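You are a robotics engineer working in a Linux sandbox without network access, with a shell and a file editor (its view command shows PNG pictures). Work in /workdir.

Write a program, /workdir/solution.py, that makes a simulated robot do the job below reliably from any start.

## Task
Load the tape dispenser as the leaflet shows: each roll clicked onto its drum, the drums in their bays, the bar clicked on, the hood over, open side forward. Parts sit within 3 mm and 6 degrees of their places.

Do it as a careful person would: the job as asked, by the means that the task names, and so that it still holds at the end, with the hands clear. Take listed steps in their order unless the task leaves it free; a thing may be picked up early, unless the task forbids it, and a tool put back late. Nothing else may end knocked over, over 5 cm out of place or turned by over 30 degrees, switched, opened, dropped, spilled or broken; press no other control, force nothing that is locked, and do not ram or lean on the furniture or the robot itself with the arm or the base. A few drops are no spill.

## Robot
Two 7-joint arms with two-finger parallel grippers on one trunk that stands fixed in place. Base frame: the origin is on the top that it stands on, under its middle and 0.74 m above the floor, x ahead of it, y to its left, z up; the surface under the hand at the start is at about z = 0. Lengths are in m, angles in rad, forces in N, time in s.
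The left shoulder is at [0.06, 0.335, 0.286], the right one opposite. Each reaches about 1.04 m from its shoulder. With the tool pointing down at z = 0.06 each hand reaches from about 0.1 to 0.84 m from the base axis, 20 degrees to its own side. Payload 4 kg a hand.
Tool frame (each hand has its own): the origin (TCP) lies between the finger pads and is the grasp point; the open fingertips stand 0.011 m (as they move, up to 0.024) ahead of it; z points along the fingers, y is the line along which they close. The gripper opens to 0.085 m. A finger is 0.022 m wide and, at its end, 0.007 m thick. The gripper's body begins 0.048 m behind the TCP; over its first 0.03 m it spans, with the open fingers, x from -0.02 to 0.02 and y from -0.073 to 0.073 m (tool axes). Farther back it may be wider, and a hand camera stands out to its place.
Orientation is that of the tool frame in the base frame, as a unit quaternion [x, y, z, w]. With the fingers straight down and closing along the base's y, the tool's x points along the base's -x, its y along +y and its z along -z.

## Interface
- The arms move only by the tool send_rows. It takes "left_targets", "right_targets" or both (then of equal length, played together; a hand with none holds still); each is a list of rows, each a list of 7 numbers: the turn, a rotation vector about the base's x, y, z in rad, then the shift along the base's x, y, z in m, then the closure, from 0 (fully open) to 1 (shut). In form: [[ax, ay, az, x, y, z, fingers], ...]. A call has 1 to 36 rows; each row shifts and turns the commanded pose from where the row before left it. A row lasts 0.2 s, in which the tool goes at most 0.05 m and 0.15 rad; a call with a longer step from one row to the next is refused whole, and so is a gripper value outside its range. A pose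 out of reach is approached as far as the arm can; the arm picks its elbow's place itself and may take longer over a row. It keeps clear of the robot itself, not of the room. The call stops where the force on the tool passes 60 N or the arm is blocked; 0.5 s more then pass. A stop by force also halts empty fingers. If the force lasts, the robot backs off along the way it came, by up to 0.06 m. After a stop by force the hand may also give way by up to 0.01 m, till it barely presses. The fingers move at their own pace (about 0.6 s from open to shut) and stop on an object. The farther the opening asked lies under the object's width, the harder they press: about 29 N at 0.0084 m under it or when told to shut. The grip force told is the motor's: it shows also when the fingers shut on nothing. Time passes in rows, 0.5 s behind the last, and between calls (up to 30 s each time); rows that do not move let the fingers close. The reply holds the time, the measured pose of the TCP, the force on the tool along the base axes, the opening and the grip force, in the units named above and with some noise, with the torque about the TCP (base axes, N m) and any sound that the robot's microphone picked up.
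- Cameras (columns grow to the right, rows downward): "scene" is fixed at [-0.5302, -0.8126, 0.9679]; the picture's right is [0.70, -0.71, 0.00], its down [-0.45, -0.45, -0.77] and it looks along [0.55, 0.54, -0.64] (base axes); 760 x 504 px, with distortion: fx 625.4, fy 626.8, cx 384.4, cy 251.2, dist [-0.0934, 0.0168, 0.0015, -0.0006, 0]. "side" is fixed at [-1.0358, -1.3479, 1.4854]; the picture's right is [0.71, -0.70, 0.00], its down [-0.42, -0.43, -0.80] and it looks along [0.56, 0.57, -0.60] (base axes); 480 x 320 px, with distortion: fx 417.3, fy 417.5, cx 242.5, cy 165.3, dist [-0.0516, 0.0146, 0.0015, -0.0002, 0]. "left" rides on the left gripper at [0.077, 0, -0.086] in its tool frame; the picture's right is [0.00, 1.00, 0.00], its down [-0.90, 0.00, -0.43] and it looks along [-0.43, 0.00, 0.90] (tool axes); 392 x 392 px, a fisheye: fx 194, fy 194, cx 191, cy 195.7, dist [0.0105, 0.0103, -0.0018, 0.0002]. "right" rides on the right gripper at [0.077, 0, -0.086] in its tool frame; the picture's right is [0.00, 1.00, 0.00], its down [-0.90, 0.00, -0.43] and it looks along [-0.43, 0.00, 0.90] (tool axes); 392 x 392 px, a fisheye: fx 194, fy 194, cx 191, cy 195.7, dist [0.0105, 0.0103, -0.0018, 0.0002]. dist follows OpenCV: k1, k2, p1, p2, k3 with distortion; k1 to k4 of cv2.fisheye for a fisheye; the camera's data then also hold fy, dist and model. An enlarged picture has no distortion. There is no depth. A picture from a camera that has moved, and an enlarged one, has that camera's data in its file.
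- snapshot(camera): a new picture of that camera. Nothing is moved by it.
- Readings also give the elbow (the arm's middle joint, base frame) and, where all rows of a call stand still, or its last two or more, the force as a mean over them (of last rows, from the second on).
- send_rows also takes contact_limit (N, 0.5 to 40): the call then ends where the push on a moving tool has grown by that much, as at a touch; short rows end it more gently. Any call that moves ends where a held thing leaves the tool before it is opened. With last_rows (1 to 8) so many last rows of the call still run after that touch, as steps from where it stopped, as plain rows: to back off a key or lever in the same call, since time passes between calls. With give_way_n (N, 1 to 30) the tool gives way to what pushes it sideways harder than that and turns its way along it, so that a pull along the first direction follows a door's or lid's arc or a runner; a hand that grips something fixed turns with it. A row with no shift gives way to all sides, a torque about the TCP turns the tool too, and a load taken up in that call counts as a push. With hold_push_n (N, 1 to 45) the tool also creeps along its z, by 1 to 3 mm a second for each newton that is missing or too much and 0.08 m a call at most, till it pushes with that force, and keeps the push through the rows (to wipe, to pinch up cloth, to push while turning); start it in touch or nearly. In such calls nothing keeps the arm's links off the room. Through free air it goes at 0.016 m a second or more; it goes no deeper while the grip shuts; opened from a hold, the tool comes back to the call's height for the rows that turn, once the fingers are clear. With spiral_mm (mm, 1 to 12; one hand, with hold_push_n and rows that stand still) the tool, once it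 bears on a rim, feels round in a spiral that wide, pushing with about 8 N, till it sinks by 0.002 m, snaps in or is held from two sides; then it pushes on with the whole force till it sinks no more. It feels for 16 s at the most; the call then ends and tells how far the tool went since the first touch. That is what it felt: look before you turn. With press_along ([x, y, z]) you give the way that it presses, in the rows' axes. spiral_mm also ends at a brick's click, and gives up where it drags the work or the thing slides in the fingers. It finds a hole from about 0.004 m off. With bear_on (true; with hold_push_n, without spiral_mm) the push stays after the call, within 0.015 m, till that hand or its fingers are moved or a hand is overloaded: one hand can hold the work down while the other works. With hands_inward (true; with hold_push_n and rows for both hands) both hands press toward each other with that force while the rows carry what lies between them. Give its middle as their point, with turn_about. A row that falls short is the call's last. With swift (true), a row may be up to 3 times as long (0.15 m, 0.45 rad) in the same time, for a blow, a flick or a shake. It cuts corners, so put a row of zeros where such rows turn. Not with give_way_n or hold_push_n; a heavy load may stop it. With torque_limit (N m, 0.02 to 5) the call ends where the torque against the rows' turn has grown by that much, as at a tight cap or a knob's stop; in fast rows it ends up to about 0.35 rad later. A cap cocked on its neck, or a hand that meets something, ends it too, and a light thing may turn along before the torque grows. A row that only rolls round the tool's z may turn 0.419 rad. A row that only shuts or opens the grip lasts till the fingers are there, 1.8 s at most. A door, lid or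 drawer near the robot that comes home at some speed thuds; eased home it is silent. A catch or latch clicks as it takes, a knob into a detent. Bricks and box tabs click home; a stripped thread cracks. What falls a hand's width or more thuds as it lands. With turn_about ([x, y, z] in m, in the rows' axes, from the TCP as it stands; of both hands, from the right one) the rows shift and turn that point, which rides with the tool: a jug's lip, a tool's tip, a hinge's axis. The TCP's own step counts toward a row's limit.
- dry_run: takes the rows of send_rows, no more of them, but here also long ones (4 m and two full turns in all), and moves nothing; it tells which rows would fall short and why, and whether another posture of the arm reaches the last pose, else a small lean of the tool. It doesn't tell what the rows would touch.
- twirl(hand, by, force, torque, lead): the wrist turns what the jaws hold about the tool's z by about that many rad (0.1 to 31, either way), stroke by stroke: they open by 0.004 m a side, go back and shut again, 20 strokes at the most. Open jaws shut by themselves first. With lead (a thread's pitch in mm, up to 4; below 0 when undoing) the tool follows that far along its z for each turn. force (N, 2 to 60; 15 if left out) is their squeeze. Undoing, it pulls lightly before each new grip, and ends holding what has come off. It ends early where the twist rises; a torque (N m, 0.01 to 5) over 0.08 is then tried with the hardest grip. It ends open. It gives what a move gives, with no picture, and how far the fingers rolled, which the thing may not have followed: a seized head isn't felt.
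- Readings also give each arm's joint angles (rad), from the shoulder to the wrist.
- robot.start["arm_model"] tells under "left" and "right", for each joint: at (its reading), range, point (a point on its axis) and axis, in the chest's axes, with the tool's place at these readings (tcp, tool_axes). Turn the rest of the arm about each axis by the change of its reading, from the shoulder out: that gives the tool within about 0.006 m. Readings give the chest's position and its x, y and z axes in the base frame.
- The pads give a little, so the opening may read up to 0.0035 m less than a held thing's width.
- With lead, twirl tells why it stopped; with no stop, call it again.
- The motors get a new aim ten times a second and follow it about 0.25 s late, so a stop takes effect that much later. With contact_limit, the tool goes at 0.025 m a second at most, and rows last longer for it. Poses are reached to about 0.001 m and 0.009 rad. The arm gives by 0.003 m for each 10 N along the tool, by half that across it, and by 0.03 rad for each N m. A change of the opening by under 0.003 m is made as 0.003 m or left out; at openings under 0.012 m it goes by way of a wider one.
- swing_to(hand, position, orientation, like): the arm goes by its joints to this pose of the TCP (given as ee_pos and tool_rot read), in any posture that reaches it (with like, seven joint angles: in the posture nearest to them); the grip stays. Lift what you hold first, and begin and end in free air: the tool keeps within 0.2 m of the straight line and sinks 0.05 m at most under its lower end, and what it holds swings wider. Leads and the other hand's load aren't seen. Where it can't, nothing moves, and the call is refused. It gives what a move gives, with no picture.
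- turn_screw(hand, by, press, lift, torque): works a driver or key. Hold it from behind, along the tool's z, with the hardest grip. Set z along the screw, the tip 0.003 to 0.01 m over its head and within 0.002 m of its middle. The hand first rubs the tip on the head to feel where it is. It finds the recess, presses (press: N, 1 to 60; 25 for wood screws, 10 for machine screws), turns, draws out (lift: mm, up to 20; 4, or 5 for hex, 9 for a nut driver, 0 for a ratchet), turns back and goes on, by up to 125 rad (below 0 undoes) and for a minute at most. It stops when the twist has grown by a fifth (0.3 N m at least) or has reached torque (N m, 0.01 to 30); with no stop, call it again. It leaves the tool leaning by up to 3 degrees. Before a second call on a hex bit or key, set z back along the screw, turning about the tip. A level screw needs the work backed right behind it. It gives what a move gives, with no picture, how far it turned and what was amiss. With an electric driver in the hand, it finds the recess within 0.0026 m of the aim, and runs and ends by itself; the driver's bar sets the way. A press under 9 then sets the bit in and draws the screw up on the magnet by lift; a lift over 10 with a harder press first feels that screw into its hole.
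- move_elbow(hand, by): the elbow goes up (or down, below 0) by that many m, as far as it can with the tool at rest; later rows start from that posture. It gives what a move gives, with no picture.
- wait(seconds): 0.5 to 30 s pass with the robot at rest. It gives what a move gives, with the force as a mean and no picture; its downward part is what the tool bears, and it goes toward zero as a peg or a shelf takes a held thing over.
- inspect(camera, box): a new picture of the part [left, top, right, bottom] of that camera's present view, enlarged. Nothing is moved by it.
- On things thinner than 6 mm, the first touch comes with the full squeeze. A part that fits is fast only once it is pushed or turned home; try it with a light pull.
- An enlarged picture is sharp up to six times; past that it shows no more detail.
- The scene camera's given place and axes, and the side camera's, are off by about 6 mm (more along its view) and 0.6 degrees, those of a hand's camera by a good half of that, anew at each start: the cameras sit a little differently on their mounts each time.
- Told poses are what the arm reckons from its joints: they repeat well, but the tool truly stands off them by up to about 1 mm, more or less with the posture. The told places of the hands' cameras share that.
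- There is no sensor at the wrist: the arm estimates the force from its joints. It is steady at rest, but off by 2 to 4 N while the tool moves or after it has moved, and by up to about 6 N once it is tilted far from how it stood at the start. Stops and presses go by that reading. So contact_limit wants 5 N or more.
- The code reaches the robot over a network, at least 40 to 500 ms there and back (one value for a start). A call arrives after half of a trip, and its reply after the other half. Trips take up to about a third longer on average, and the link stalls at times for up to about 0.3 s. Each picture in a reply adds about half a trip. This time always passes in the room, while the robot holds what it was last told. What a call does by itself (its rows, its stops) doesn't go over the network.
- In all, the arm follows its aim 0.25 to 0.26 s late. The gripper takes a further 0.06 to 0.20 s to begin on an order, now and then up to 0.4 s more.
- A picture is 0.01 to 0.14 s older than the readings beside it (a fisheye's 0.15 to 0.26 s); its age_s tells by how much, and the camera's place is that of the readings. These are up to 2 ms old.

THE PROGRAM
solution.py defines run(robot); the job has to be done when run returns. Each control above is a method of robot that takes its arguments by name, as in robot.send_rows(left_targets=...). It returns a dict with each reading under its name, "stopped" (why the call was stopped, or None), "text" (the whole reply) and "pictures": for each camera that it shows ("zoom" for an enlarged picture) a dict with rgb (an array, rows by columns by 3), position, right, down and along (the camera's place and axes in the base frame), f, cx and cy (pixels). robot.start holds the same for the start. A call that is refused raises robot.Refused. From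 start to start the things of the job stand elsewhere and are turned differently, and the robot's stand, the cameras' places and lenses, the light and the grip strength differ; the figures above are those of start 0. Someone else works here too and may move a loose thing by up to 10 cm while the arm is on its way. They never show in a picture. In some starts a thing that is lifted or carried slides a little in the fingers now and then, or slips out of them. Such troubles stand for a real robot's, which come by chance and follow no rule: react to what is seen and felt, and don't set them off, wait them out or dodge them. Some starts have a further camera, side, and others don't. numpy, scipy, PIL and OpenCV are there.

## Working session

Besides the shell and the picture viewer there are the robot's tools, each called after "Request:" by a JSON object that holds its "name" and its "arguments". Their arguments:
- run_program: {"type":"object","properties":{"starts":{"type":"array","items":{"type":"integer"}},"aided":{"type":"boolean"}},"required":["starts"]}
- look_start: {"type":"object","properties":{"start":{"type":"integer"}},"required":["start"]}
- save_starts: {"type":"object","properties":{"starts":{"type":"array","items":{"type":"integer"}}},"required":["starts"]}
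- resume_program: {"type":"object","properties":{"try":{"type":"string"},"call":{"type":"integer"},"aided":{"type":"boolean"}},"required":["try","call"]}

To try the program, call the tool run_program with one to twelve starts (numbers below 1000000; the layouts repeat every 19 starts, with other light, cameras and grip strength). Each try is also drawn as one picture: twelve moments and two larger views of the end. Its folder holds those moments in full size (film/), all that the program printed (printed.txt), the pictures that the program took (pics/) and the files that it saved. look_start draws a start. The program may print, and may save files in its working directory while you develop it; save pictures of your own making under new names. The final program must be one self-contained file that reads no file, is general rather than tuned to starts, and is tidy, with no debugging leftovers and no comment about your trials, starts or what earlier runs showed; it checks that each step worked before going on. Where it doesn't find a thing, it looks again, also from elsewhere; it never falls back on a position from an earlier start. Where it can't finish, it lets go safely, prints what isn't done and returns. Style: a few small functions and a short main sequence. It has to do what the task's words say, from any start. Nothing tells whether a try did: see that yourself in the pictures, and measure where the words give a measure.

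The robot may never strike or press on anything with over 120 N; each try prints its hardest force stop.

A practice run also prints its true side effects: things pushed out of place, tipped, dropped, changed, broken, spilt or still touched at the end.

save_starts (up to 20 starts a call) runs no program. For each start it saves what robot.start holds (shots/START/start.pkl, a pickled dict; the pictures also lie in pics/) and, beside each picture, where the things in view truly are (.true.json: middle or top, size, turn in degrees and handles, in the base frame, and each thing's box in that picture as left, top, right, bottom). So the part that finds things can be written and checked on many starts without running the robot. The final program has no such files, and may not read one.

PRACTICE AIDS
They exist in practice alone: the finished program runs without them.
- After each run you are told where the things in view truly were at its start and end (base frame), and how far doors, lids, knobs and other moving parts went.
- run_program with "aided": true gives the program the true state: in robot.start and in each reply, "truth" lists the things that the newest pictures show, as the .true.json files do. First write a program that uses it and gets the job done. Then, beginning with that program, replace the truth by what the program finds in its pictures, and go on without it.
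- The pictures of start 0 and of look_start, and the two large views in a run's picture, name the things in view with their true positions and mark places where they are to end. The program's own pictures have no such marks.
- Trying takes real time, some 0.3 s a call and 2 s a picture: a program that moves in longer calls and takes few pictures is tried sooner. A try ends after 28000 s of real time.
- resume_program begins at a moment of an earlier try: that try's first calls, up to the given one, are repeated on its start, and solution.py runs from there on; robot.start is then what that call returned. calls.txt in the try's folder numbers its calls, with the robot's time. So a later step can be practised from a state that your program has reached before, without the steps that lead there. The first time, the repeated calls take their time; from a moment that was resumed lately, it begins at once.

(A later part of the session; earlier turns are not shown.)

```bash
cd /workdir; cat src/h_job.py
```

```text
# ---------------------------------------------------------------- picking and placing

LIFT = 0.13
REGRASP_COST = 5.0
PICK_WAYS = (0.05 * Z, LIFT * Z)
NUDGES = np.array([(0, 0, 0), (1, 0, 0), (-1, 0, 0), (0, 1, 0), (0, -1, 0), (2, 0.7, 0), (-2, -0.7, 0),
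                   (-0.7, 2, 0), (0.7, -2, 0)]) * MM


def grasp_costs(hand, thing):
    """For each grasp, the cost of taking the thing from where it lies, and the posture over it."""
    tools = thing.pose @ np.array([grasp.tool for grasp in thing.grasps])
    usable = (tools[:, 2, 2] < -0.3) & (np.abs(tools[:, 2, 1]) < 0.2)
    cost, joints = np.full(len(tools), np.inf), np.zeros((len(tools), 7))
    room = Room(hand, [thing], other_arm=False)
    for opening in {grasp.opening for grasp in thing.grasps}:
        some = usable & [grasp.opening == opening for grasp in thing.grasps]
        if some.any():
            cost[some], joints[some] = room.rate(tools[some], hand_balls(opening), PICK_WAYS)
    return cost + [grasp.cost for grasp in thing.grasps], joints


def off_diagonal(drum, tools):
    """0 where the fingers close midway between a drum's spokes, 1 where they close along a spoke."""
    closing = tools[..., :3, 1] @ drum.pose[:3, :3]
    return (closing[..., 0] ** 2 - closing[..., 1] ** 2) ** 2


def goal_costs(hand, thing, grasps, goal):
    """Costs and postures, by grasp and by pose of the goal, of bringing the thing there."""
    tools = (goal.base.pose @ np.array(goal.poses))[None] @ np.array([grasp.tool for grasp in grasps])[:, None]
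    cost, joints = np.full(tools.shape[:2], np.inf), np.zeros((*tools.shape[:2], 7))
    room, ways = Room(hand, [thing], other_arm=False), (goal.stages[0] / 2 * Z, goal.stages[0] * Z)
    least = -4 * MM if len(grasps) == 1 else -1 * MM
    for opening in {grasp.opening for grasp in grasps}:
        some = (tools[..., 2, 2] < -0.3) & np.array([[grasp.opening == opening] for grasp in grasps])
        if some.any():
            cost[some], joints[some] = room.rate(tools[some], hand_balls(opening - 4 * MM), ways, least)
    return cost + 5 * thing.soft * off_diagonal(goal.base, tools), joints


def direct_costs(bench, thing, goal):
    return {hand: goal_costs(hand, thing, thing.grasps, goal)[0].min(1) for hand in bench.hands}


def detour_cost(hand, direct):
    """The cost of going on to the goal with a new grasp, of the other hand or of the same."""
    return min(REGRASP_COST + direct[hand.other].min(), 2 * REGRASP_COST + direct[hand].min())


def onward_costs(bench, thing, goal):
    """By hand and grasp, the cost of going on to the goal, if there is one."""
    if goal is None:
        return dict.fromkeys(bench.hands, 0)
    direct = direct_costs(bench, thing, goal)
    return {hand: np.minimum(direct[hand], detour_cost(hand, direct)) for hand in bench.hands}


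def best_pick(bench, thing, onward):
    """The cheapest way to take the thing: its cost, the hand, the grasp and the posture over it."""
    choices = []
    for hand in bench.hands:
        cost, joints = grasp_costs(hand, thing)
        cost += onward[hand]
        choices.append((cost.min(), hand, thing.grasps[cost.argmin()], joints[cost.argmin()]))
    return min(choices, key=lambda choice: choice[0])


def cost_if(bench, moved, pose, thing, goal):
    """What it would cost to take a thing to its goal, if it or another lay somewhere else."""
    real, moved.pose = moved.pose, pose
    cost = best_pick(bench, thing, onward_costs(bench, thing, goal))[0]
    moved.pose = real
    return cost


def close_in(bench, hand, thing, grasp, way, distances):
    """Comes to a grasp from one side, looking at the thing at each distance, and shuts the fingers."""
    for distance in distances:
        expected = thing.pose
        hand.reach(frame(distance * way) @ thing.pose @ grasp.tool, speed=0.015)
        if not locate(bench, hand, thing, KNOWN * (2, 2, 2, 2, 2, 3), LOOSE, TUMBLED) or apart(expected, thing.pose)[0] > 0.015:
            thing.sure = False
            raise Trouble(f"the {thing.name} isn't where it was")
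    hand.reach(frame(0.016 * way) @ thing.pose @ grasp.tool)
    hand.reach(thing.pose @ grasp.tool, speed=0.004, contact_limit=7)
    hand.take_hold(thing, grasp)


def pick(bench, thing, goal):
    """Takes a thing up; or, if it is hemmed in, the part that is in the way."""
    cost, hand, grasp, joints = best_pick(bench, thing, onward_costs(bench, thing, goal))
    if cost == np.inf:
        for other in bench.things.values():
            if goal and other.grasps and other.sure and other not in (thing, goal.base):
                if cost_if(bench, other, None, thing, goal) < np.inf:
                    return pick(bench, other, None)
        thing.sure = False
        raise Trouble(f"no way to carry the {thing.name} to its place")
    hand.set_opening(grasp.opening)
    travel(hand, joints)
    close_in(bench, hand, thing, grasp, Z, (LIFT, 0.04))
    bench.sounds = ""
    hand.reach(raised(hand.pose, 0.02), speed=0.005)
    hand.reach(raised(hand.pose, LIFT - 0.02), speed=0.015)


def meeting_poses(giver):
    """Tool poses in which a hand holds its load out to the other."""
    toward = np.sign(giver.other.chain.points[0, 1])
    poses = []
    for x, y, z in itertools.product((0.27, 0.38, 0.5), (-0.16, 0, 0.16), (0.24, 0.36)):
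        for bearing, slope in itertools.product((40, 80), (0, 45, 80)):
            pointing = carry(spin(toward * bearing * DEG) @ spin(slope * DEG, Y), X)
            poses += [axes_frame(unit(np.cross(Z, pointing)), pointing, (x, y, z)) @ roll for roll in QUARTERS]
    return np.array(poses)


def receiving_costs(taker, thing, pose, giver_balls):
    """For each grasp, the cost of taking the thing from the other hand, and the posture before it."""
    room = Room(taker, [thing], other_arm=False, extra=giver_balls)
    tools = pose @ np.array([grasp.tool for grasp in thing.grasps])
    cost, joints = np.full(len(tools), np.inf), np.zeros((len(tools), 7))
    for opening in {grasp.opening for grasp in thing.grasps}:
        some = np.array([grasp.opening == opening and grasp.cost == 0 for grasp in thing.grasps])
        if some.any():
            cost[some], joints[some] = room.rate(tools[some], hand_balls(opening), (-0.045 * Z, -0.09 * Z),
                                                 least=8 * MM, in_tool=True, upright=0.1)
    return cost, joints


def meeting_posture(giver, onward):
    """The posture in which a hand's load is best taken over by the other hand."""
    tools, plans = meeting_poses(giver), []
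    room = Room(giver, other_arm=False)
    cost, joints = room.rate(tools, giver.carried(), (-0.07 * Z,), least=0.03, in_tool=True, upright=0.1)
    for k in np.argsort(cost + RANDOM.uniform(0, 0.7, len(cost))):
        if cost[k] == np.inf or len(plans) > 24 and min(plan[0] for plan in plans) < np.inf:
            break
        posture = giver.chain.solve(tools[k:k + 1], joints[k])[0]
        body = giver.chain.balls(posture, hand_balls(giver.opening))[0]
        taking = receiving_costs(giver.other, giver.load, tools[k] @ giver.grip, body)[0]
        plans.append((cost[k] + (taking + onward).min(), posture[0]))
    total, posture = min(plans, key=lambda plan: plan[0], default=(np.inf, None))
    if total == np.inf:
        raise Trouble(f"no way to pass the {giver.load.name} from hand to hand")
    return posture


def hand_over(bench, giver, goal):
    thing, taker = giver.load, giver.other
    onward = onward_costs(bench, thing, goal)[taker]
    posture = meeting_posture(giver, onward)
    travel(giver, posture)
    locate_load(bench, giver)
    cost, joints = receiving_costs(taker, thing, thing.pose, giver.body())
    k = np.argmin(cost + onward)
    grasp, meeting = thing.grasps[k], giver.pose
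    try:
        if cost[k] + onward[k] == np.inf:
            raise Trouble(f"the {thing.name} is held out badly")
        taker.set_opening(grasp.opening)
        if not follow(taker, joints[k]):
            travel(taker, joints[k])
            if not follow(giver, posture):
                raise Trouble("the hands can't meet")
        close_in(bench, taker, thing, grasp, -(thing.pose @ grasp.tool)[:3, 2], (0.09, 0.035))
    except Trouble:
        giver.shunned.append(meeting)
        if np.linalg.norm(taker.pose[:3, 3] - thing.centre) < 0.1:
            taker.move(taker.pose @ frame(-0.07 * Z), speed=0.012)
        raise
    giver.let_go(giver.width + 0.02)
    giver.reach(giver.pose @ frame(-0.07 * Z), speed=0.012)


def held_grasp(hand):
    tool = inverse(hand.grip)
    nearest = min(hand.load.grasps, key=lambda g: abs(g.width - hand.width) + np.linalg.norm((g.tool - tool)[:3, 3]))
    return nearest._replace(tool=tool)


def sink(hand, target, slack):
    """Goes down till something is touched; tells whether the tool came within slack of the target."""
    for limit in (6, 8):
        hand.move(raised(target, -1 * MM), speed=0.0025, contact_limit=limit)
        hand.check_load()
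        if hand.pose[2, 3] - target[2, 3] < slack:
            return True
    return False


def take_aim(bench, hand, goal, place, first):
    """Looks at the load and at its base, and lines them up; gives the tool's pose for the place."""
    if not locate_load(bench, hand) and first:
        raise Trouble(f"the {hand.load.name} can't be made out in the hand")
    if not locate(bench, hand, goal.base, KNOWN, LYING) and first:
        goal.base.sure = False
        raise Trouble(f"the {goal.base.name} isn't where it was")
    target = goal.base.pose @ place @ inverse(hand.grip)
    for _ in range(3):
        off = carry(target @ hand.grip, hand.load.probes) - carry(hand.load.pose, hand.load.probes)
        if np.abs(off[:, :2]).max() > 0.45 * MM:
            hand.move(raised(target, -off[:, 2].mean()), speed=0.005)
    return target


def lower(bench, hand, goal, place):
    """Lowers the load stage by stage. Where it catches on an edge, it is tried a little to the side."""
    stages, nudges = [*goal.stages[1:], 0], list(NUDGES)
    hand.reach(raised(goal.base.pose @ place @ inverse(hand.grip), goal.stages[0]))
    while stages:
        target = take_aim(bench, hand, goal, frame(nudges[0]) @ place, len(stages) == len(goal.stages))
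        height = hand.pose[2, 3]
        if sink(hand, raised(target, stages[0]), goal.slack):
            stages.pop(0)
            continue
        hand.move(raised(hand.pose, min(height - hand.pose[2, 3], 0.014)), speed=0.005)
        nudges.pop(0)
        if not nudges:
            hand.shunned.append(hand.pose)
            raise Trouble(f"the {hand.load.name} catches on something")


def back_off(hand, grasp):
    hand.let_go(grasp.opening - 4 * MM)
    hand.reach(raised(hand.pose, 0.03), speed=0.006)
    hand.reach(raised(hand.pose, 0.065))


def put(bench, hand, goal):
    """Sets the load in its place, lets go, and looks where it has come to lie."""
    thing, grasp = hand.load, held_grasp(hand)
    cost, joints = goal_costs(hand, thing, [grasp], goal)
    k = np.argmin(cost[0])
    travel(hand, joints[0, k])
    lower(bench, hand, goal, goal.poses[k])
    thing.sure = False
    back_off(hand, grasp)
    thing.pose = raised(goal.base.pose @ goal.poses[k], (10 * MM - 2 * thing.middle[2]) * thing.soft)
    thing.sure = locate(bench, hand, thing, KNOWN * (1, 1, 2, 4, 4, 4), LOOSE, TUMBLED, TUMBLED)


def free_places(bench, thing):
    """Some poses on the table, in the leaflet's frame, and how much room the thing has in each."""
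    spots = lattice(np.arange(-0.5, 0.51, 0.04), np.arange(-0.5, -0.17, 0.04), 0)
    places = np.array([frame(spot) @ turn @ rest for spot in spots for turn in yaws(45) for rest, _ in thing.rests[:1]])
    taken = [carry(t.pose, t.shape.skin) for t in bench.things.values() if t.pose is not None and t is not thing]
    taken += [hand.chain.column[:, :3] for hand in bench.hands] + [MAST[:1, :3]]
    outlines = carry(bench.things["leaflet"].pose @ places, thing.probes[::3])
    room = cKDTree(np.vstack(taken)[:, :2]).query(outlines[..., :2], distance_upper_bound=0.1)[0].min(1).clip(0, 0.1)
    best = np.argsort(-room * RANDOM.uniform(0.3, 1, len(room)))[:300]
    return places[best], room[best]


def set_down(bench, hand, goal=None):
    """Lays the load on a free part of the table, from where it can be taken on to the goal.

    Tells whether there is such a place.
    """
    thing, grasp, leaflet = hand.load, held_grasp(hand), bench.things["leaflet"]
    places, room = free_places(bench, thing)
    cost, joints = (values[0] for values in goal_costs(hand, thing, [grasp], Goal(leaflet, places, (LIFT,), 0)))
    cost += 8 * np.exp(-room / 0.03)
    tried = [k for k in np.argsort(cost + RANDOM.uniform(0, 2, len(cost)))[:16] if cost[k] < np.inf]
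    if not tried:
        return False
    k = min(tried, key=lambda k: cost[k] + 2 * (cost_if(bench, thing, leaflet.pose @ places[k], thing, goal)))
    travel(hand, joints[k])
    locate_load(bench, hand)
    target = leaflet.pose @ places[k] @ inverse(hand.grip)
    hand.reach(raised(target, 0.06))
    sink(hand, raised(target, -4 * MM), 7 * MM)
    back_off(hand, grasp)
    thing.sure = locate(bench, hand, thing, LYING, TUMBLED)
    return True


def rise(bench):
    """Takes both hands up out of the things."""
    for hand in bench.hands:
        lowest = carry(hand.pose, hand.carried()[:, :3])[:, 2].min()
        if lowest < bench.floor:
            hand.move(raised(hand.pose, bench.floor + 0.01 - lowest), speed=0.012)


def offsets(thing, goal):
    """How far the thing is from the nearest pose of the goal: sideways, upward, and in angle."""
    places = goal.base.pose @ np.array(goal.poses)
    shift, angle = thing.centre - carry(places, thing.middle), apart(places, thing.pose)[1]
    k = np.argmin(np.linalg.norm(shift, axis=1) + 0.03 * angle)
    if len(goal.poses) > 8:
        angle[k] = np.arccos(np.clip(places[k, :3, 2] @ thing.pose[:3, 2], -1, 1))
    return np.linalg.norm(shift[k, :2]), shift[k, 2], angle[k]


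def is_at(thing, goal, side=3 * MM, height=2.8 * MM, angle=5 * DEG):
    return thing.sure and bool(np.all(np.abs(offsets(thing, goal)) < (side, height, angle)))


def pass_on(bench, hand, goal, stuck):
    """Puts the load in its place, or takes it anew where that is the better way."""
    thing = hand.load
    cost = goal_costs(hand, thing, [held_grasp(hand)], goal)[0].min()
    if cost < detour_cost(hand, direct_costs(bench, thing, goal)) + 1 and not stuck:
        put(bench, hand, goal)
    elif "drum" in thing.name or not set_down(bench, hand, goal):
        hand_over(bench, hand, goal)


def bring(bench, thing, goal, done):
    """Works on a thing till it is in its place, whatever it takes: finding, picking, passing, putting."""
    setbacks = 0
    for _ in range(24):
        holder = next((hand for hand in bench.hands if hand.load), None)
        try:
            if holder and holder.load is not thing:
                set_down(bench, holder)
            elif not goal.base.sure:
                find(bench, goal.base)
            elif holder:
                pass_on(bench, holder, goal, setbacks % 4 == 3)
            elif not thing.sure:
                find(bench, thing)
            elif not done():
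                pick(bench, thing, goal)
            else:
                return
            setbacks += setbacks % 4 == 3
        except Missing:
            raise
        except Trouble as trouble:
            print(f"{trouble}; trying again")
            setbacks += 1
            rise(bench)
    raise Trouble(f"the {thing.name} wouldn't go into its place")


def press(bench, thing, base, place, presses):
    """Presses a thing home on its base with the fingertips; tells whether it clicked."""
    tools, choices = base.pose @ place @ np.array([grasp.tool for grasp in presses]), []
    for hand in bench.hands:
        room = Room(hand, [thing, base], other_arm=False)
        cost, joints = room.rate(tools, hand_balls(presses[0].opening), PICK_WAYS)
        cost += [grasp.cost for grasp in presses] + 0.3 * thing.soft * off_diagonal(base, tools)
        cost += 15 * thing.soft * np.abs(tools[:, :2, 1] @ np.cross(Z, thing.pose[:3, 2])[:2])
        choices.append((cost.min(), hand, presses[cost.argmin()], joints[cost.argmin()]))
    cost, hand, grasp, joints = min(choices, key=lambda choice: choice[0])
    if cost == np.inf:
        raise Trouble(f"no way to press on the {thing.name}")
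    hand.set_opening(grasp.opening)
    travel(hand, joints)
    hand.reach(raised(hand.pose, -0.06))
    if not locate(bench, hand, base, KNOWN, LYING):
        base.sure = thing.sure = False
        raise Trouble(f"the {base.name} isn't where it was")
    target = base.pose @ place @ grasp.tool
    hand.reach(raised(target, 0.04))
    sink(hand, raised(target, -2 * MM), 6 * MM)
    for force in (24, 34, 42):
        if "snap" not in bench.sounds:
            hand.send([np.zeros(6)] * 5, hold_push_n=force, press_along=[0, 0, -1])
    hand.reach(raised(hand.pose, 0.09))
    return "snap" in bench.sounds


def insist(bench, step, *arguments):
    """Does a step, and does it again if it goes wrong."""
    for tries_left in range(3, -1, -1):
        try:
            return step(bench, *arguments)
        except Trouble as trouble:
            if not tries_left:
                raise
            print(f"{trouble}; beginning the step anew")
            clear_hands(bench)


def clear_hands(bench):
    rise(bench)
    for hand in bench.hands:
        for _ in range(3):
            try:
                if hand.load:
                    set_down(bench, hand)
            except Trouble as trouble:
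                print(trouble)
            rise(bench)


# ---------------------------------------------------------------- the job

def hole_goal(board, x):
    places = [frame((x * MM, 0, HOLE_FLOOR * MM)) @ turn for turn in yaws(15)]
    return Goal(board, places, (0.11, 0.018), 3 * MM)


def stand_in_board(bench, drum, width):
    """Sees to it that the drum stands in a hole of the board where it can be worked on."""
    board = bench.things["board"]
    for thing in (board, drum):
        if not thing.sure:
            find(bench, thing)
    others = [t.centre for t in bench.things.values() if t.grasps and t is not drum and t.pose is not None
              and not t.soft]
    choices = []
    for x in HOLES_X:
        goal = hole_goal(board, x)
        tools = board.pose @ goal.poses[0] @ np.array([grasp.tool for grasp in rim_presses(width)])
        if min(np.linalg.norm((centre - tools[:, :3, 3].mean(0))[:2]) for centre in others) > 0.075:
            cost = min(Room(hand, [drum], False).rate(tools, hand_balls(0.074), PICK_WAYS)[0].min()
                       for hand in bench.hands)
            choices.append((min(cost, 50) - 4 * is_at(drum, goal, 5 * MM, 6 * MM, 6 * DEG), x))
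    if not choices:
        raise Trouble("no hole of the board is free")
    goal = hole_goal(board, min(choices)[1])
    bring(bench, drum, goal, lambda: is_at(drum, goal, 5 * MM, 6 * MM, 6 * DEG))


def load_drum(bench, colour):
    """Clicks the roll onto its drum, which from then on count as one thing."""
    width = ROLL_WIDTH[colour]
    drum, roll, loaded = map(bench.things.get, (f"{colour} drum", f"{width} mm roll", f"loaded {colour} drum"))
    stand_in_board(bench, drum, width)
    mouth = ROLL_SEAT + width - 9
    ends = (frame(mouth * MM * Z), frame((mouth + width) * MM * Z, np.pi * X))
    goal = Goal(drum, [turn @ end for turn in yaws(15) for end in ends], (0.1, 0.016), 4 * MM)
    bring(bench, roll, goal, lambda: is_at(roll, goal, 4 * MM, (width + 2) * MM, 24 * DEG))
    if not press(bench, roll, drum, np.eye(4), rim_presses(width)):
        drum.sure = roll.sure = False
        raise Trouble(f"the {roll.name} didn't click")
    loaded.pose, loaded.sure = drum.pose, True
    for part in (drum, roll):
        part.pose, part.sure = None, False


def fill_bay(bench, colour):
    half = (ROLL_SEAT + ROLL_WIDTH[colour] / 2) * MM
    seat = frame((BAY_X[colour] * MM - half, AXLE_Y * MM, AXLE_Z * MM), np.pi / 2 * Y)
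    goal = Goal(bench.things["dispenser"], [seat @ turn for turn in yaws(10)], (0.11, 0.026), 2.5 * MM)
    loaded = bench.things[f"loaded {colour} drum"]
    if loaded.pose is None:
        load_drum(bench, colour)
    bring(bench, loaded, goal, lambda: is_at(loaded, goal))


def fit_bar(bench):
    bar, seat = bench.things["bar"], frame((0, POST_Y * MM, (POST_Z + 6) * MM))
    places = [seat @ turn @ flip for turn in QUARTERS[::2] for flip in (np.eye(4), spin(np.pi, X))]
    goal = Goal(bench.things["dispenser"], places, (0.085, 0.02), 6 * MM)
    bring(bench, bar, goal, lambda: is_at(bar, goal, height=6 * MM))
    if not press(bench, bar, goal.base, seat, bar_presses()):
        bar.sure = False
        raise Trouble("the bar didn't click")
    goal.base.shape.join(bar.shape, seat)
    bar.pose, bar.sure = None, False


def fit_hood(bench):
    hood, seat = bench.things["hood"], frame((0, AXLE_Y * MM, PLATE_Z * MM))
    goal = Goal(bench.things["dispenser"], [seat], (0.12, 0.078, 0.014), 2.5 * MM)
    bring(bench, hood, goal, lambda: is_at(hood, goal))


def run(robot):
    bench = Bench(robot)
    steps = {"finding the dispenser": (get_bearings,), "finding the parts": (survey,),
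             **{f"the {colour} drum with its roll": (fill_bay, colour) for colour in ROLL_WIDTH},
             "the bar": (fit_bar,), "the hood": (fit_hood,)}
    for name in list(steps):
        try:
            insist(bench, *steps[name])
        except Trouble as trouble:
            print(f"Giving up: {trouble}. Not done: {', '.join(steps)}.")
            break
        del steps[name]
    clear_hands(bench)
```

```bash
cd /workdir; cat src/g_look.py
```

```text
# ---------------------------------------------------------------- looking

# How far a pose may be off: shifts, then turns.
LYING = np.array([5 * MM, 5 * MM, 2.5 * MM, 0.6 * DEG, 0.6 * DEG, 4 * DEG])
LOOSE = np.array([5 * MM, 5 * MM, 5 * MM, 6 * DEG, 6 * DEG, 7 * DEG])
KNOWN = np.array([1.5 * MM, 1.5 * MM, 1.2 * MM, 0.6 * DEG, 0.6 * DEG, 0.8 * DEG])
IN_HAND = np.array([2.5 * MM, 0.8 * MM, 3 * MM, 2 * DEG, 5 * DEG, 2 * DEG])
TUMBLED = LOOSE * (1, 1, 1, 2.2, 2.2, 1.5)
# Shares of a model's edges that are found in a picture.
GOOD_FIT, FAIR_FIT, SURE_FIT = 0.4, 0.5, 0.72


class Bench:
    """The robot, and what is known of the things on the table."""

    def __init__(self, robot):
        self.robot, self.state = robot, dict(robot.start)
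        self.hands = [Hand(self, side) for side in SIDES]
        self.mounts = {camera: np.eye(4) for camera in robot.start["pictures"]}
        self.things = make_things()
        self.floor, self.sounds = 0.3, ""
        self.wide_views = [self.view(picture, camera) for camera, picture in robot.start["pictures"].items()]

    def call(self, name, **arguments):
        try:
            reply = getattr(self.robot, name)(**arguments)
        except self.robot.Refused as refusal:
            raise Refusal(str(refusal)) from refusal
        self.state.update(reply)
        self.sounds += str(reply.get("heard") or "")
        for hand in self.hands:
            if hand.load:
                hand.load.pose = hand.pose @ hand.grip
        return reply

    def view(self, picture, camera):
        body = np.vstack([MAST] + [balls for hand in self.hands for balls in (hand.chain.column, hand.body())])
        return View(picture, camera, self.mounts, body)

    def snapshot(self, camera):
        return self.view(self.call("snapshot", camera=camera)["pictures"][camera], camera)

    def foreseen(self, hand):
        """The view that a hand's camera would give now, without a new picture."""
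        place = zip(("right", "down", "along", "position"), (hand.pose @ hand.eye)[:3].T)
        return self.view({**self.robot.start["pictures"][hand.side], **dict(place)}, hand.side)

    def zoom(self, hand, thing, rim=0.014):
        """A picture that is filled by the thing and a rim around it."""
        whole = self.foreseen(hand)
        pixels = whole.project(carry(thing.pose, thing.probes))
        pixels = pixels[pixels[:, 0] > -1e3]
        if len(pixels) > 3:
            half = max(np.ptp(pixels, axis=0).max() / 2 + rim * whole.scale(thing.centre), 30)
            middle = ((pixels.min(0) + pixels.max(0)) / 2).clip(half, whole.size - half)
            if half < 125:
                corners = np.r_[middle - half, middle + half].astype(int).tolist()
                return self.view(self.call("inspect", camera=hand.side, box=corners)["pictures"]["zoom"], hand.side)
        return self.snapshot(hand.side)

    def wall(self):
        """A plane behind the leaflet, which stands with its back to the wall."""
        pose = self.things["leaflet"].pose
        if pose is None:
            return np.array([0, 0, 1, 1.0])
        normal = -pose[:3, 1]
        offsets = [0.1 - normal @ pose[:3, 3]] + [0.11 - normal @ hand.chain.points[1] for hand in self.hands]
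        return np.r_[normal, max(offsets)]

    def unhidden(self, thing, points, eye, through=()):
        """Which points have no other thing in front of them."""
        free = np.ones(len(points), bool)
        for other in self.things.values():
            if other is not thing and other.pose is not None and other not in through:
                back = inverse(other.pose)
                free &= ~hidden(other.shape.solids, carry(back, points), carry(back, eye))
        return free


def match_pose(bench, thing, views, guess, spread, pivot=None, shape=None):
    """The pose near a guess at which a thing fits the views, and the share of its edges that do.

    The pose varies in the axes of the pivot. A seventh value lets a soft ring flatten in the grip.
    """
    shape = shape or thing.shape
    pivot = frame(carry(guess, thing.middle)) if pivot is None else pivot
    local = inverse(pivot) @ guess
    middle = carry(local, thing.middle)

    def pose_at(values):
        return pivot @ frame(values[:3], values[3:6]) @ local

    def place(values, points):
        points = carry(local, points)
        if len(values) > 6:
            points = middle + (points - middle) * (1, 1 - values[6], 1)
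        return carry(pivot @ frame(values[:3], values[3:6]), points)

    def edges_in(values, view):
        eye = view.pose[:3, 3]
        edges = shape.visible(carry(inverse(pose_at(values)), eye))
        edges = edges[view.shows(place(values, edges[:, 0]))]
        return edges[bench.unhidden(thing, place(values, edges[:, 0]), eye)]

    values, share = fit(views, edges_in, place, spread)
    return pose_at(values), share


def best_match(bench, thing, view, spreads, pivot=None, shape=None):
    """Corrects a thing's pose, searching ever wider till the fit is sure; tells whether it is there."""
    pose, share = None, GOOD_FIT
    for k, spread in enumerate(spreads):
        if share < SURE_FIT:
            found, fitting = match_pose(bench, thing, [view], thing.pose, spread, pivot, shape)
            if fitting - 0.04 * k > share:
                pose, share = found, fitting - 0.04 * k
    if pose is not None:
        thing.pose = pose
    return pose is not None


def locate(bench, hand, thing, *spreads):
    return best_match(bench, thing, bench.zoom(hand, thing), spreads)


def locate_load(bench, hand):
    """Measures how the load sits in the fingers."""
    thing, view = hand.load, bench.zoom(hand, hand.load)
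    hand.check_load()
    pivot = hand.pose @ frame(Z * (tip_reach(hand.opening) - 5 * MM))
    spreads = [IN_HAND * (k, 1, k, 1, k, 1) for k in (1, 3)]
    if thing.soft:
        spreads = [np.r_[spread * (1, 2, 1, 1, 1, 1), 0.03] for spread in spreads]
    found = best_match(bench, thing, view, spreads, pivot, thing.pinched if abs(hand.grip[1, 2]) > 0.9 else None)
    hand.grip = inverse(hand.pose) @ thing.pose
    hand.check_load(unseen=not found)
    return found


def outlooks(point, distances, eye):
    """Tool poses from which the hand's camera looks at a point."""
    directions = [Z] + [carry(turn @ spin(slope * DEG, Y), Z) for slope in (22, 42) for turn in yaws(40)]
    return np.array([axes_frame(unit(np.cross(d, X)), -d, point + distance * d) @ roll @ frame(-eye[:3, 3])
                     for d in directions for distance in distances for roll in yaws(72)])


def go_look(bench, point, distance, earlier, thing=None, hands=None):
    """Brings a camera to a clear view of a point that differs from the earlier ones."""
    mount = bench.hands[0].eye
    tools = outlooks(point, (distance, 1.45 * distance), mount)
    eyes = carry(tools, mount[:3, 3])
    cost = 2 * np.linalg.norm(eyes - point, axis=1) / distance
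    cost += [4 * np.mean(~bench.unhidden(thing, point + 0.03 * np.array([X, Y, -X, -Y]), eye)) for eye in eyes]
    for view in earlier:
        cost += 2.5 * np.exp(-np.sum((eyes - view.pose[:3, 3]) ** 2, 1) / (0.5 * distance) ** 2)
        cost += 1.5 * np.exp(-apart(tools @ mount, view.pose)[1] ** 2)
    choices = []
    for hand in hands or bench.hands:
        room = Room(hand, other_arm=False)
        effort, joints = room.rate(tools, hand.carried(), least=0.03)
        effort[carry(tools, hand.carried()[:, :3])[..., 2].min(1) < bench.floor + 0.015] = np.inf
        total = cost + 0.5 * effort + 3 * bool(hand.load) + 0.25 * np.abs(joints - hand.joints).max(1)
        choices += [(total[k], hand, joints[k]) for k in np.argsort(total)[:3] if total[k] < np.inf]
    for _, hand, joints in sorted(choices, key=lambda choice: choice[0]):
        load = hand.load
        try:
            travel(hand, joints)
            return hand
        except Trouble:
            if hand.load is not load:
                raise
    return None


def in_sight(bench, hand, thing):
    view, points = bench.foreseen(hand), carry(thing.pose, thing.probes)
    ray = view.pose[:3, 3] - thing.centre
    seen = view.shows(points, 12) & bench.unhidden(thing, points, view.pose[:3, 3])
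    return seen.mean() > 0.8 and np.linalg.norm(ray) < 0.6 and unit(ray)[2] > 0.6


def judge(bench, thing, views, spread):
    """The pose and share of a fit, and by how much it beats the thing turned about or its look-alikes."""
    pose, share = match_pose(bench, thing, views, thing.pose, spread)
    if thing.mark:
        poses = pose, match_pose(bench, thing, views, pose @ spin(np.pi), spread)[0]
        marks = [match_pose(bench, thing, views, pose, KNOWN / 2, shape=thing.mark)[1] for pose in poses]
        pose, share = match_pose(bench, thing, views, poses[np.argmax(marks)], KNOWN)
        return pose, share, np.ptp(marks) / 2
    rivals = [match_pose(bench, thing, views, thing.pose, spread, shape=other.shape)[1]
              for other in bench.things.values() if other.soft and thing.soft and other is not thing]
    return pose, share, share - max(rivals, default=0)


def study(bench, thing, spread, views=None):
    """Checks a supposed pose of a thing in close views; tells whether it is there."""
    views = views or [bench.zoom(hand, thing) for hand in bench.hands if in_sight(bench, hand, thing)]
    for _ in range(5):
        if len(views) > bool(thing.mark):
            pose, share, lead = judge(bench, thing, views, spread)
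            if share > (FAIR_FIT if len(views) > 1 else SURE_FIT) and lead > 0.1 / len(views):
                thing.pose, thing.sure = pose, True
                return True
            if len(views) > 1 and (share < GOOD_FIT * min(1, 0.3 * len(views)) or lead < -0.03):
                break
        if hand := go_look(bench, thing.centre, 0.27, views, thing):
            views.append(bench.zoom(hand, thing))
    return False


def examine(bench, thing):
    """Looks from three sides for a thing that lies near its supposed place, whichever way up."""
    views = []
    for _ in range(3):
        if hand := go_look(bench, thing.centre, 0.27, views, thing):
            views.append(bench.zoom(hand, thing, 0.04))
    count = 3000
    rests = np.array([rest for rest, _ in thing.rests])[RANDOM.integers(len(thing.rests), size=count)]
    poses = frame(0 * Z, RANDOM.uniform(0, 7, (count, 1)) * Z) @ rests
    shifts = (thing.centre - carry(poses, thing.middle)) * (1, 1, 0) + RANDOM.normal(size=(count, 3)) * (0.012, 0.012, 0)
    if thing.grasps:
        poses[::2, :3, :3] = Rotation.random(count // 2, RANDOM).as_matrix()
        shifts[::2] = thing.centre - carry(poses[::2], thing.middle) + RANDOM.normal(size=(count // 2, 3)) * 0.014
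    poses[:, :3, 3] += shifts
    if len(views) > 1:
        guesses = [thing.pose, *rummage(thing.shape, views, poses)]
        thing.pose = max((match_pose(bench, thing, views, pose, LOOSE) for pose in guesses), key=lambda f: f[1])[0]
    return study(bench, thing, LOOSE, views)


def identify(bench, thing, top, heights=()):
    """Tries the likeliest places of a thing in a top view: upright, or fallen onto one of some heights."""
    taken = [other.centre for other in bench.things.values()
             if other.sure and other is not thing and other.grasps and other.soft == thing.soft]
    rests = [(raised(rest, height), turn) for height in heights for rest, turn in thing.rests]
    found = [(score, pose) for score, pose in top.candidates(thing.shape, rests or thing.rests[:1])
             if all(np.linalg.norm(carry(pose, thing.middle) - centre) > 0.025 for centre in taken)]
    for score, thing.pose in found[:3]:
        if score > 0.3 * found[0][0] and (examine(bench, thing) if heights else study(bench, thing, LYING)):
            return True
    thing.pose = None
    return False


def known_points(bench):
    """Points on the known things, but for those on which others may lie."""
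    known = [t for t in bench.things.values() if t.pose is not None and t.name not in ("dispenser", "board", "hood")]
    return np.vstack([carry(thing.pose, thing.shape.skin) for thing in known] + [-Z])


def sweep(bench, points, distance):
    """Wide pictures of some points, each from a new side."""
    views = []
    for point in points:
        if hand := go_look(bench, point, distance, views):
            views.append(bench.snapshot(hand.side))
    return views


def table_points(bench, offsets):
    return [carry(bench.things["leaflet"].pose, (x, -0.28, 0)) for x in offsets]


def find(bench, thing):
    """Looks for a thing that isn't where it was: at that place, near it, then all over the table."""
    if thing.pose is not None:
        if thing.centre[2] < 0.1 and study(bench, thing, LOOSE):
            return
        spot, thing.pose = thing.centre * (1, 1, 0), None
        top = TopView(sweep(bench, [spot] * 4, 0.36), spot[:2] + [[-0.3], [0.3]], known_points(bench))
        if identify(bench, thing, top, (0, 0.016, 0.04, 0.07) if thing.grasps else (0,)):
            return
    views = sweep(bench, table_points(bench, np.arange(-0.6, 0.7, 0.2)), 0.4)
    views += [bench.snapshot(camera) for camera in bench.mounts if camera not in SIDES]
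    if not identify(bench, thing, TopView(views, TABLE_AREA, known_points(bench)), (0, 0.016)):
        raise Missing(f"the {thing.name} can't be found")


def calibrate(bench, hand):
    """Finds how the camera sits on the hand, from views of the dispenser; takes wide pictures too."""
    dispenser, views, sightings = bench.things["dispenser"], [], []
    points = dispenser.probes[::5]
    for distance in (0.3, 0.25, 0.36, 0.25, 0.3, 0.25, 0.36, 0.3):
        if len(sightings) < 5 and go_look(bench, dispenser.centre, distance, views, dispenser, [hand]):
            views.append(bench.zoom(hand, dispenser))
            if len(views) < 3:
                bench.wide_views.append(bench.snapshot(hand.side))
            fits = [match_pose(bench, dispenser, views[-1:], dispenser.pose @ turn, LYING * (1, 1, 2, 1, 1, 1))
                    for turn in QUARTERS[:1 if dispenser.sure else 3:2]]
            pose, share = max(fits, key=lambda f: f[1])
            if share > GOOD_FIT:
                dispenser.pose, dispenser.sure = pose, True
                sightings.append((views[-1].told, carry(inverse(views[-1].pose) @ pose, points)))
    if len(sightings) < 3:
        raise Trouble(f"the {hand.side} camera got no good views of the dispenser")

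    def misses(values):
        truth = carry(dispenser.pose @ frame(values[6:9], values[9:]), points)
        mount = frame(values[:3], values[3:6])
        errors = [(carry(told @ mount, seen) - truth).ravel() / len(points) ** 0.5 for told, seen in sightings]
        return np.concatenate([*errors, values[:6] * (0.1, 0.1, 0.1, 0.05, 0.05, 0.05)]) / MM

    values = least_squares(misses, np.zeros(12), loss="soft_l1", f_scale=0.1).x
    bench.mounts[hand.side] = frame(values[:3], values[3:6])
    dispenser.pose = dispenser.pose @ frame(values[6:9], values[9:])


def look_round(bench):
    """Takes wide pictures from high up, with the wrists turned three ways."""
    for hand in bench.hands:
        hand.move(raised(hand.pose, max(0.35 - hand.pose[2, 3], 0.01)))
    for hand in bench.hands:
        out = (hand.pose[:3, 3] - hand.chain.points[0])[:2]
        joints = hand.chain.facing(np.arctan2(out[1], out[0]).clip(-1.2, 1.2), 0.12, 1.3)[0]
        for roll in np.array([2.1, 0, -2.1]) * (1 if hand.joints[6] > 0 else -1):
            joints[6] = roll
            travel(hand, joints)
            bench.wide_views.append(bench.snapshot(hand.side))


def get_bearings(bench):
    """Finds the leaflet and the dispenser, and calibrates both hand cameras."""
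    look_round(bench)
    top = TopView(bench.wide_views, TABLE_AREA, -Z[None])
    views = [view for view in bench.wide_views if view.camera in SIDES]
    for thing in (bench.things["leaflet"], bench.things["dispenser"]):
        fits = [match_pose(bench, thing, views, pose, LYING) for _, pose in top.candidates(thing.shape, thing.rests)]
        if not fits:
            raise Missing(f"the {thing.name} can't be found")
        thing.pose, thing.sure = max(fits, key=lambda f: f[1])[0], False
    bench.floor = 0.155
    for hand in bench.hands:
        calibrate(bench, hand)


def survey(bench):
    """Finds the things on the table that aren't known yet."""
    things, carton = bench.things, bench.things["carton"]
    bench.wide_views += sweep(bench, table_points(bench, (-0.55, -0.4, 0.5)), 0.4)
    top = TopView(bench.wide_views, TABLE_AREA, known_points(bench))
    for score, pose in top.candidates(carton.shape, carton.rests)[:1]:
        carton.pose = pose if score > 0.15 else None
    loose = [t for t in things.values() if t.pose is None and t is not carton and not t.pinched]
    for thing in [t for t in loose if not identify(bench, t, top)]:
        find(bench, thing)
    bench.floor = 0.145
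```

```bash
cd /workdir; cat src/e_things.py src/f_hand.py
```

```text
# ---------------------------------------------------------------- the things and how they are held

Grasp = namedtuple("Grasp", "tool width opening cost")
# Poses in the frame of a base thing, the heights over them at which the aim is checked,
# and how far over them a thing may come to rest.
Goal = namedtuple("Goal", "base poses stages slack")


def yaws(step):
    return [spin(angle * DEG) for angle in range(0, 360, step)]


def pinches(point, into, closing, width, opening, tilts, copies, cost=0.0):
    """Grasps with the lowest corner of the pads at a point (mm), leaning by these degrees."""
    grasps = []
    for tilt, across in itertools.product(sorted({*tilts, *-np.array(tilts)}), (closing, -closing)):
        z = carry(spin(tilt * DEG, across), into)
        x = np.cross(across, z)
        lead = PAD_HALF * np.sign(tilt) * (x - np.cross(across, into) * max(0, 1 - abs(tilt) / 45))
        tool = axes_frame(across, z, np.array(point) * MM + lead - tip_reach(width * MM) * z)
        grasps += [Grasp(copy @ tool, width * MM, opening * MM, cost + 0.6 * (tilt / 45) ** 2) for copy in copies]
    return grasps


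def stub_grasps(width):
    half_turn = yaws(15)[:12]
    return (pinches((0, 0, ROLL_SEAT + width + 2), -Z, Y, 10, 28, (0, 15, 30, 45, 58), half_turn)
            + pinches((0, 0, 8), Z, Y, 10, 28, (0, 30), half_turn))


def face_grasps(width):
    copies = [quarter @ spin(turn * DEG) for quarter in QUARTERS for turn in (35, 45, 55)]
    return pinches((30, 0, ROLL_SEAT + width / 2), -X, Z, width, width + 14, (0,), copies)


def wall_grasps(width):
    flip = frame((0, 0, width * MM), np.pi * X)
    return pinches((0, 41.7, max(2, width - 26)), -Z, Y, 8, 17, (0, 15, 30, 45, 58),
                   yaws(15) + [turn @ flip for turn in yaws(15)])


def rim_presses(width):
    return pinches((0, 0, ROLL_SEAT + width), -Z, Y, 74, 74, (0, 15, 30, 45), yaws(15)[:12])


def bar_presses():
    return pinches((0, 0, 6), -Z, X, 4, 4, (0, 15, 30), [np.eye(4)]) + pinches(
        (0, 0, 6), -Z, Y, 0, 0, (0, 15, 30, 45), [np.eye(4)], 0.5)


def bar_grasps():
    flips = [np.eye(4), spin(np.pi, X)]
    tilts = (0, 15, 30, 45)
    flat = [pinches((x, 0, -3), -Z, Y, 16, 29, tilts, flips, abs(x) / 20) for x in (0, -25, 25, -45, 45)]
    on_edge = [pinches((x, 5, 0), Y, Z, 12, 29, tilts, flips, 1) for x in (-50, 50)]
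    return sum(flat + on_edge, [])


class Thing:
    """A thing's model, the ways it can lie (tilt, turn and period in degrees), and where it is.

    Its mark is a shape that tells its front from its back; pinched is its shape in a hard grip.
    """

    def __init__(self, name, shape, rests, grasps=(), mark=None, soft=False, pinched=None):
        self.name, self.shape, self.grasps = name, shape, list(grasps)
        self.mark, self.soft, self.pinched = mark, soft, pinched
        self.rests = []
        for tilt, turn, period in rests:
            pose = spin(tilt * DEG, X) @ spin(turn * DEG)
            self.rests.append((raised(pose, -carry(pose, shape.skin)[:, 2].min()), period * DEG))
        self.middle = (shape.skin.min(0) + shape.skin.max(0)) / 2
        self.probes = shape.skin[thinned(shape.skin, np.ptp(shape.skin, axis=0).max() / 8)]
        self.pose, self.sure = None, False

    @property
    def centre(self):
        return carry(self.pose, self.middle)


def make_things():
    dispenser = dispenser_shape()
    knob = pinches((0, 0, 118), -Z, Y, 19, 36, (0, 15, 30, 45), yaws(15)[:12])
    things = [Thing("leaflet", leaflet_shape(), [(0, 0, 360)]),
              Thing("carton", carton_shape(), [(0, 0, 180)]),
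              Thing("dispenser", dispenser, [(0, 0, 360)], mark=dispenser),
              Thing("board", board_shape(), [(0, 0, 180)]),
              Thing("hood", hood_shape(), [(0, 0, 180)], knob, mark=skirt_shape()),
              Thing("bar", bar_shape(), [(0, 0, 180), (90, 0, 180)], bar_grasps())]
    for colour, width in ROLL_WIDTH.items():
        fallen = [(tilt, 45, 360) for tilt in (19, 98, 148)]
        wheel = [(tilt, turn, 360) for tilt in (19, 90, 162) for turn in (0, 45)]
        things += [Thing(f"{colour} drum", drum_shape(colour), [(0, 0, 90), (180, 0, 90), *fallen],
                         stub_grasps(width)),
                   Thing(f"{width} mm roll", roll_shape(width), [(0, 0, 1), (90, 0, 180)], wall_grasps(width),
                         soft=True),
                   Thing(f"loaded {colour} drum", loaded_shape(colour), [(0, 0, 90), (180, 0, 90), *wheel],
                         stub_grasps(width) + face_grasps(width), pinched=loaded_shape(colour, 0.1))]
    return {thing.name: thing for thing in things}


# ---------------------------------------------------------------- moving

class Hand:
    """One arm: its readings, its moves and what it holds."""

    def __init__(self, bench, side):
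        self.bench, self.side = bench, side
        self.chain = Chain(bench.robot.start, side)
        self.eye = inverse(self.pose) @ camera_pose(bench.robot.start["pictures"][side])
        self.asked = self.opening
        self.load, self.grip, self.width = None, None, 0
        self.shunned = []

    def reading(self, name):
        return self.bench.state[f"{self.side}_{name}"]

    @property
    def pose(self):
        return frame(self.reading("ee_pos"), Rotation.from_quat(self.reading("tool_rot")).as_rotvec())

    @property
    def joints(self):
        return np.array(self.reading("joint angles"))

    @property
    def opening(self):
        return float(np.clip(self.reading("gripper_width"), 0, OPEN))

    @property
    def squeeze(self):
        return self.reading("finger_force")

    @property
    def other(self):
        return next(hand for hand in self.bench.hands if hand is not self)

    def carried(self):
        """The hand and its load as balls in the tool's frame."""
        if not self.load:
            return hand_balls(self.opening)
        points = carry(self.grip, self.load.probes)
        return np.vstack([hand_balls(self.opening), np.c_[points, np.full(len(points), 4 * MM)]])

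    def body(self):
        return self.chain.balls(self.joints, hand_balls(self.opening))[0]

    def send(self, steps, **limits):
        rows = [[*map(float, step), 1 - self.asked / OPEN] for step in steps]
        return self.bench.call("send_rows", **{f"{self.side}_targets": rows}, **limits)

    def set_opening(self, opening):
        if abs(opening - self.asked) > 1e-4:
            self.asked = opening
            self.send([np.zeros(6)])

    def move(self, pose, speed=0.025, **limits):
        """Goes straight to the pose; tells whether the move was stopped."""
        way = np.r_[turn_between(self.pose, pose), pose[:3, 3] - self.pose[:3, 3]]
        count = min(36, int(max(np.linalg.norm(way[:3]) / 0.1, np.linalg.norm(way[3:]) / speed)) + 1)
        return bool(self.send([way / count] * count, **limits)["stopped"])

    def reach(self, pose, **limits):
        """A straight move that has to arrive."""
        for _ in range(3):
            self.move(pose, **limits)
            self.check_load()
            distance, angle = apart(self.pose, pose)
            if distance < 3 * MM and angle < 2 * DEG:
                return
        self.shunned.append(pose)
        raise Trouble(f"the {self.side} hand was held up")

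    def swing(self, joints, halvings=2):
        """Goes by the joints, in legs that are short enough to follow the planned way."""
        for goal in np.linspace(self.joints, joints, int(np.abs(joints - self.joints).max() / 1.3) + 2)[1:]:
            pose = self.chain.forward(goal)[0][0]
            try:
                self.bench.call("swing_to", hand=self.side, position=pose[:3, 3].tolist(), like=goal.tolist(),
                                orientation=Rotation.from_matrix(pose[:3, :3]).as_quat().tolist())
            except Refusal:
                if halvings:
                    self.swing((self.joints + goal) / 2, halvings - 1)
                    self.swing(goal, halvings - 1)
            self.check_load()
            if apart(self.pose, pose)[0] > 0.015:
                raise Trouble(f"the {self.side} arm didn't get through")

    def shut_gently(self, opening):
        """Grips with about 2 N: any more would flatten a ring too much for its drum."""
        for _ in range(12):
            self.set_opening(opening + 5 * MM)
            self.asked = opening
            self.send([np.zeros(6)] * 4)
            if 1.2 < self.squeeze < 3 or opening < 6 * MM:
                return
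            if self.squeeze < 2:
                opening -= (1.5 - self.squeeze) * 0.25 * MM
            else:
                opening = max(opening + 0.2 * MM, self.opening - 0.6 * MM)

    def take_hold(self, thing, grasp):
        if thing.soft:
            self.shut_gently(grasp.width)
        else:
            self.set_opening(0)
        if not -6.5 * MM < self.opening - grasp.width < 3.5 * MM or self.squeeze < 0.5:
            self.set_opening(grasp.opening)
            thing.sure = False
            raise Trouble(f"the fingers missed the {thing.name}")
        self.load, self.grip, self.width = thing, inverse(self.pose) @ thing.pose, self.opening

    def let_go(self, opening):
        self.load = None
        self.set_opening(opening)

    def check_load(self, unseen=False):
        if self.load and (self.opening < self.width / 2 or unseen and self.squeeze < 0.5):
            thing, self.load = self.load, None
            thing.sure = False
            raise Trouble(f"the {thing.name} slipped out")


class Room:
    """What one arm has to keep clear of: with the other arm as it stands, or else folded away."""

    def __init__(self, hand, without=(), other_arm=True, extra=MAST[:0]):
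        self.hand, things = hand, hand.bench.things
        skins = [carry(t.pose, t.shape.skin) for t in things.values()
                 if t.pose is not None and t is not hand.load and t not in without]
        self.things = cKDTree(np.vstack(skins + [-Z]))
        other = hand.other
        self.balls = np.vstack([MAST, extra, other.chain.column, other.body() if other_arm else other.chain.folded])
        self.body = cKDTree(self.balls[:, :3])
        self.wall = hand.bench.wall()

    def gaps(self, joints, carried):
        """For each posture the least gap to anything but the table, and the height of its lowest point."""
        balls = self.hand.chain.balls(joints, carried)
        centres, radii = balls[..., :3], balls[..., 3]
        distance, nearest = self.body.query(centres, k=3, distance_upper_bound=0.2)
        gap = (distance - self.balls[nearest.clip(0, len(self.balls) - 1), 3]).min(-1)
        gap = np.minimum(gap, self.things.query(centres, distance_upper_bound=0.12, eps=0.02)[0])
        gap = np.minimum(gap, centres @ self.wall[:3] + self.wall[3])
        own = np.concatenate([np.broadcast_to(self.hand.chain.column[::2], (len(balls), 5, 4)), balls[:, :5]], 1)
        far = np.linalg.norm(centres[:, 14:, None] - own[:, None, :, :3], axis=-1) - own[:, None, :, 3]
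        gap[:, 14:] = np.minimum(gap[:, 14:], far.min(-1))
        return (gap - radii).min(1).clip(None, 0.06), (centres[..., 2] - radii).min(1)

    def rate(self, tools, carried, ways=(), least=3 * MM, in_tool=False, upright=0.7):
        """Cost of each tool pose, come to from these offsets, and the posture at the farthest offset."""
        chain, hand = self.hand.chain, self.hand
        _, first, copies = np.unique(tools[:, :3].round(4) + 0.0, axis=0, return_index=True, return_inverse=True)
        tools = tools[first]
        joints, fine = chain.solve(tools)
        cost = np.where(fine, upright * (np.arccos(-tools[:, 2, 2].clip(-1, 1)) / (45 * DEG)) ** 2, np.inf)
        for pose in hand.shunned:
            distance, angle = apart(tools, pose)
            cost += 3 * np.exp(-(distance / 0.15) ** 2 - (angle / 0.5) ** 2)
        for way in (0 * Z, *ways):
            left = np.flatnonzero(cost < np.inf)
            if not len(left):
                break
            poses = tools[left]
            poses[:, :3, 3] += poses[:, :3, :3] @ way if in_tool else way
            reached, fine = chain.solve(poses, joints[left]) if way.any() else (joints[left], True)
            gap, lowest = self.gaps(reached, carried)
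            fine &= (np.abs(reached - joints[left]).max(1) < 0.9) & (gap > least) & (lowest > 0)
            crowding = 3 * np.exp(-gap.clip(0) / 0.006) + 0.8 * np.exp(-gap.clip(0) / 0.03)
            cost[left] += np.where(fine, (crowding + strain(reached)) / (1 + len(ways)) ** 0.5, np.inf)
            joints[left] = reached
        cost += 0.06 * np.abs(joints - hand.joints).max(1)
        return cost[copies.ravel()], joints[copies.ravel()]

    def route(self, goal):
        """Postures that lead to the goal through free air, high over the table."""
        start, carried = self.hand.joints, self.hand.carried()
        gap, lowest = self.gaps(np.array([start, goal]), carried)
        if gap[1] < -2 * MM or lowest[1] < 0.03:
            return None
        margin = np.minimum(0.022, np.minimum(0.7 * gap, gap - 2 * MM))
        floor = np.minimum(self.hand.bench.floor, lowest - 0.008)

        def free(joints):
            ends = np.abs(joints[:, None] - [start, goal]).max(-1) < 0.35
            gaps, heights = self.gaps(joints, carried)
            return (gaps > np.where(ends, margin, 0.022).min(1)) & (heights > floor.min())

        def leg_free(a, b):
            return free(np.linspace(a, b, int(np.abs(b - a) @ (25, 25, 15, 20, 10, 10, 4)) + 2)).all()

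        if leg_free(start, goal):
            return [goal]
        between = start + RANDOM.uniform(-0.1, 1.1, (500, 1)) * (goal - start)
        drawn_in = self.hand.chain.facing(0, -0.1)[0] - between
        between += RANDOM.uniform(0, 1, (500, 1)) * drawn_in * (0, 1, 1, 1, 1, 1, 0)
        between += RANDOM.normal(size=(500, 7)) * (0.3, 0.2, 0.05, 0.25, 0.2, 0.3, 0.3) * RANDOM.uniform(0, 1.3, (500, 1))
        between = between.clip(self.hand.chain.limits[:, 0] + 0.1, self.hand.chain.limits[:, 1] - 0.1)
        nodes = np.vstack([start, goal, between[free(between)][:200]])
        lengths, checked = cdist(*[nodes * (1, 1, 0.7, 0.8, 0.5, 0.5, 0.2)] * 2) + 0.15, set()
        for _ in range(600):
            before = dijkstra(lengths, indices=1, return_predecessors=True)[1]
            path = [0]
            while path[-1] > 1 or len(path) == 1:
                path.append(before[path[-1]])
            if path[-1] < 0:
                break
            for a, b in zip(path, path[1:]):
                if (a, b) not in checked and not leg_free(nodes[a], nodes[b]):
                    lengths[a, b] = lengths[b, a] = 0
                    break
                checked.add((a, b))
            else:
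                return nodes[path[1:]]
        return None


def strain(joints):
    """A cost for postures that are stretched, twisted or near the ends of the joints."""
    size = np.abs(joints)
    return (((0.55 - size[:, 3]).clip(0) / 0.25) ** 2 + ((size[:, 3] - 2.3).clip(0) / 0.2) ** 2
            + ((size[:, 5] - 1.8).clip(0) / 0.2) ** 2 + ((size[:, 6] - 2.4).clip(0) / 0.5) ** 2
            + 2 * size[:, 2] ** 2 + 0.1 * size[:, 4] ** 2 + 0.4 * np.exp(-(size[:, 5] / 0.25) ** 2))


def make_way(hand, postures):
    """Folds the other arm away if it is near these postures."""
    other = hand.other
    busy = hand.chain.balls(postures, hand.carried()).reshape(-1, 4)[::2]

    def gap(joints):
        balls = other.chain.balls(joints, other.carried())[:, ::2]
        return np.array([(cdist(b[:, :3], busy[:, :3]) - b[:, 3:] - busy[:, 3]).min() for b in balls])

    if gap(other.joints)[0] > 0.09:
        return
    parks = np.vstack([other.chain.facing(np.arange(-2.1, 2.2, 0.3), lean, 1.65) for lean in (-0.1, -0.35, -0.55)])
    parks[:, 6] = other.joints[6].clip(-2.5, 2.5)
    cost = 3 * np.exp(-gap(parks) / 0.06) + 0.15 * np.abs(parks - other.joints).max(1)
    cost += 0.5 * (parks[:, 0] - 0.9).clip(0) + strain(parks)
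    cost[Room(other).gaps(parks, other.carried())[0] < 0.03] = np.inf
    for k in np.argsort(cost)[:3]:
        if cost[k] == np.inf or follow(other, parks[k]):
            return


def follow(hand, goal):
    """Takes an arm to a posture while the other stays; tells whether there was a way."""
    legs = Room(hand).route(goal)
    for leg in [] if legs is None else legs:
        hand.swing(leg)
    return legs is not None


def travel(hand, goal):
    make_way(hand, np.linspace(hand.joints, goal, 5)[1:])
    try:
        if not follow(hand, goal):
            raise Trouble(f"no free way for the {hand.side} arm")
    except Trouble:
        hand.shunned.append(hand.chain.forward(goal)[0][0])
        raise
```

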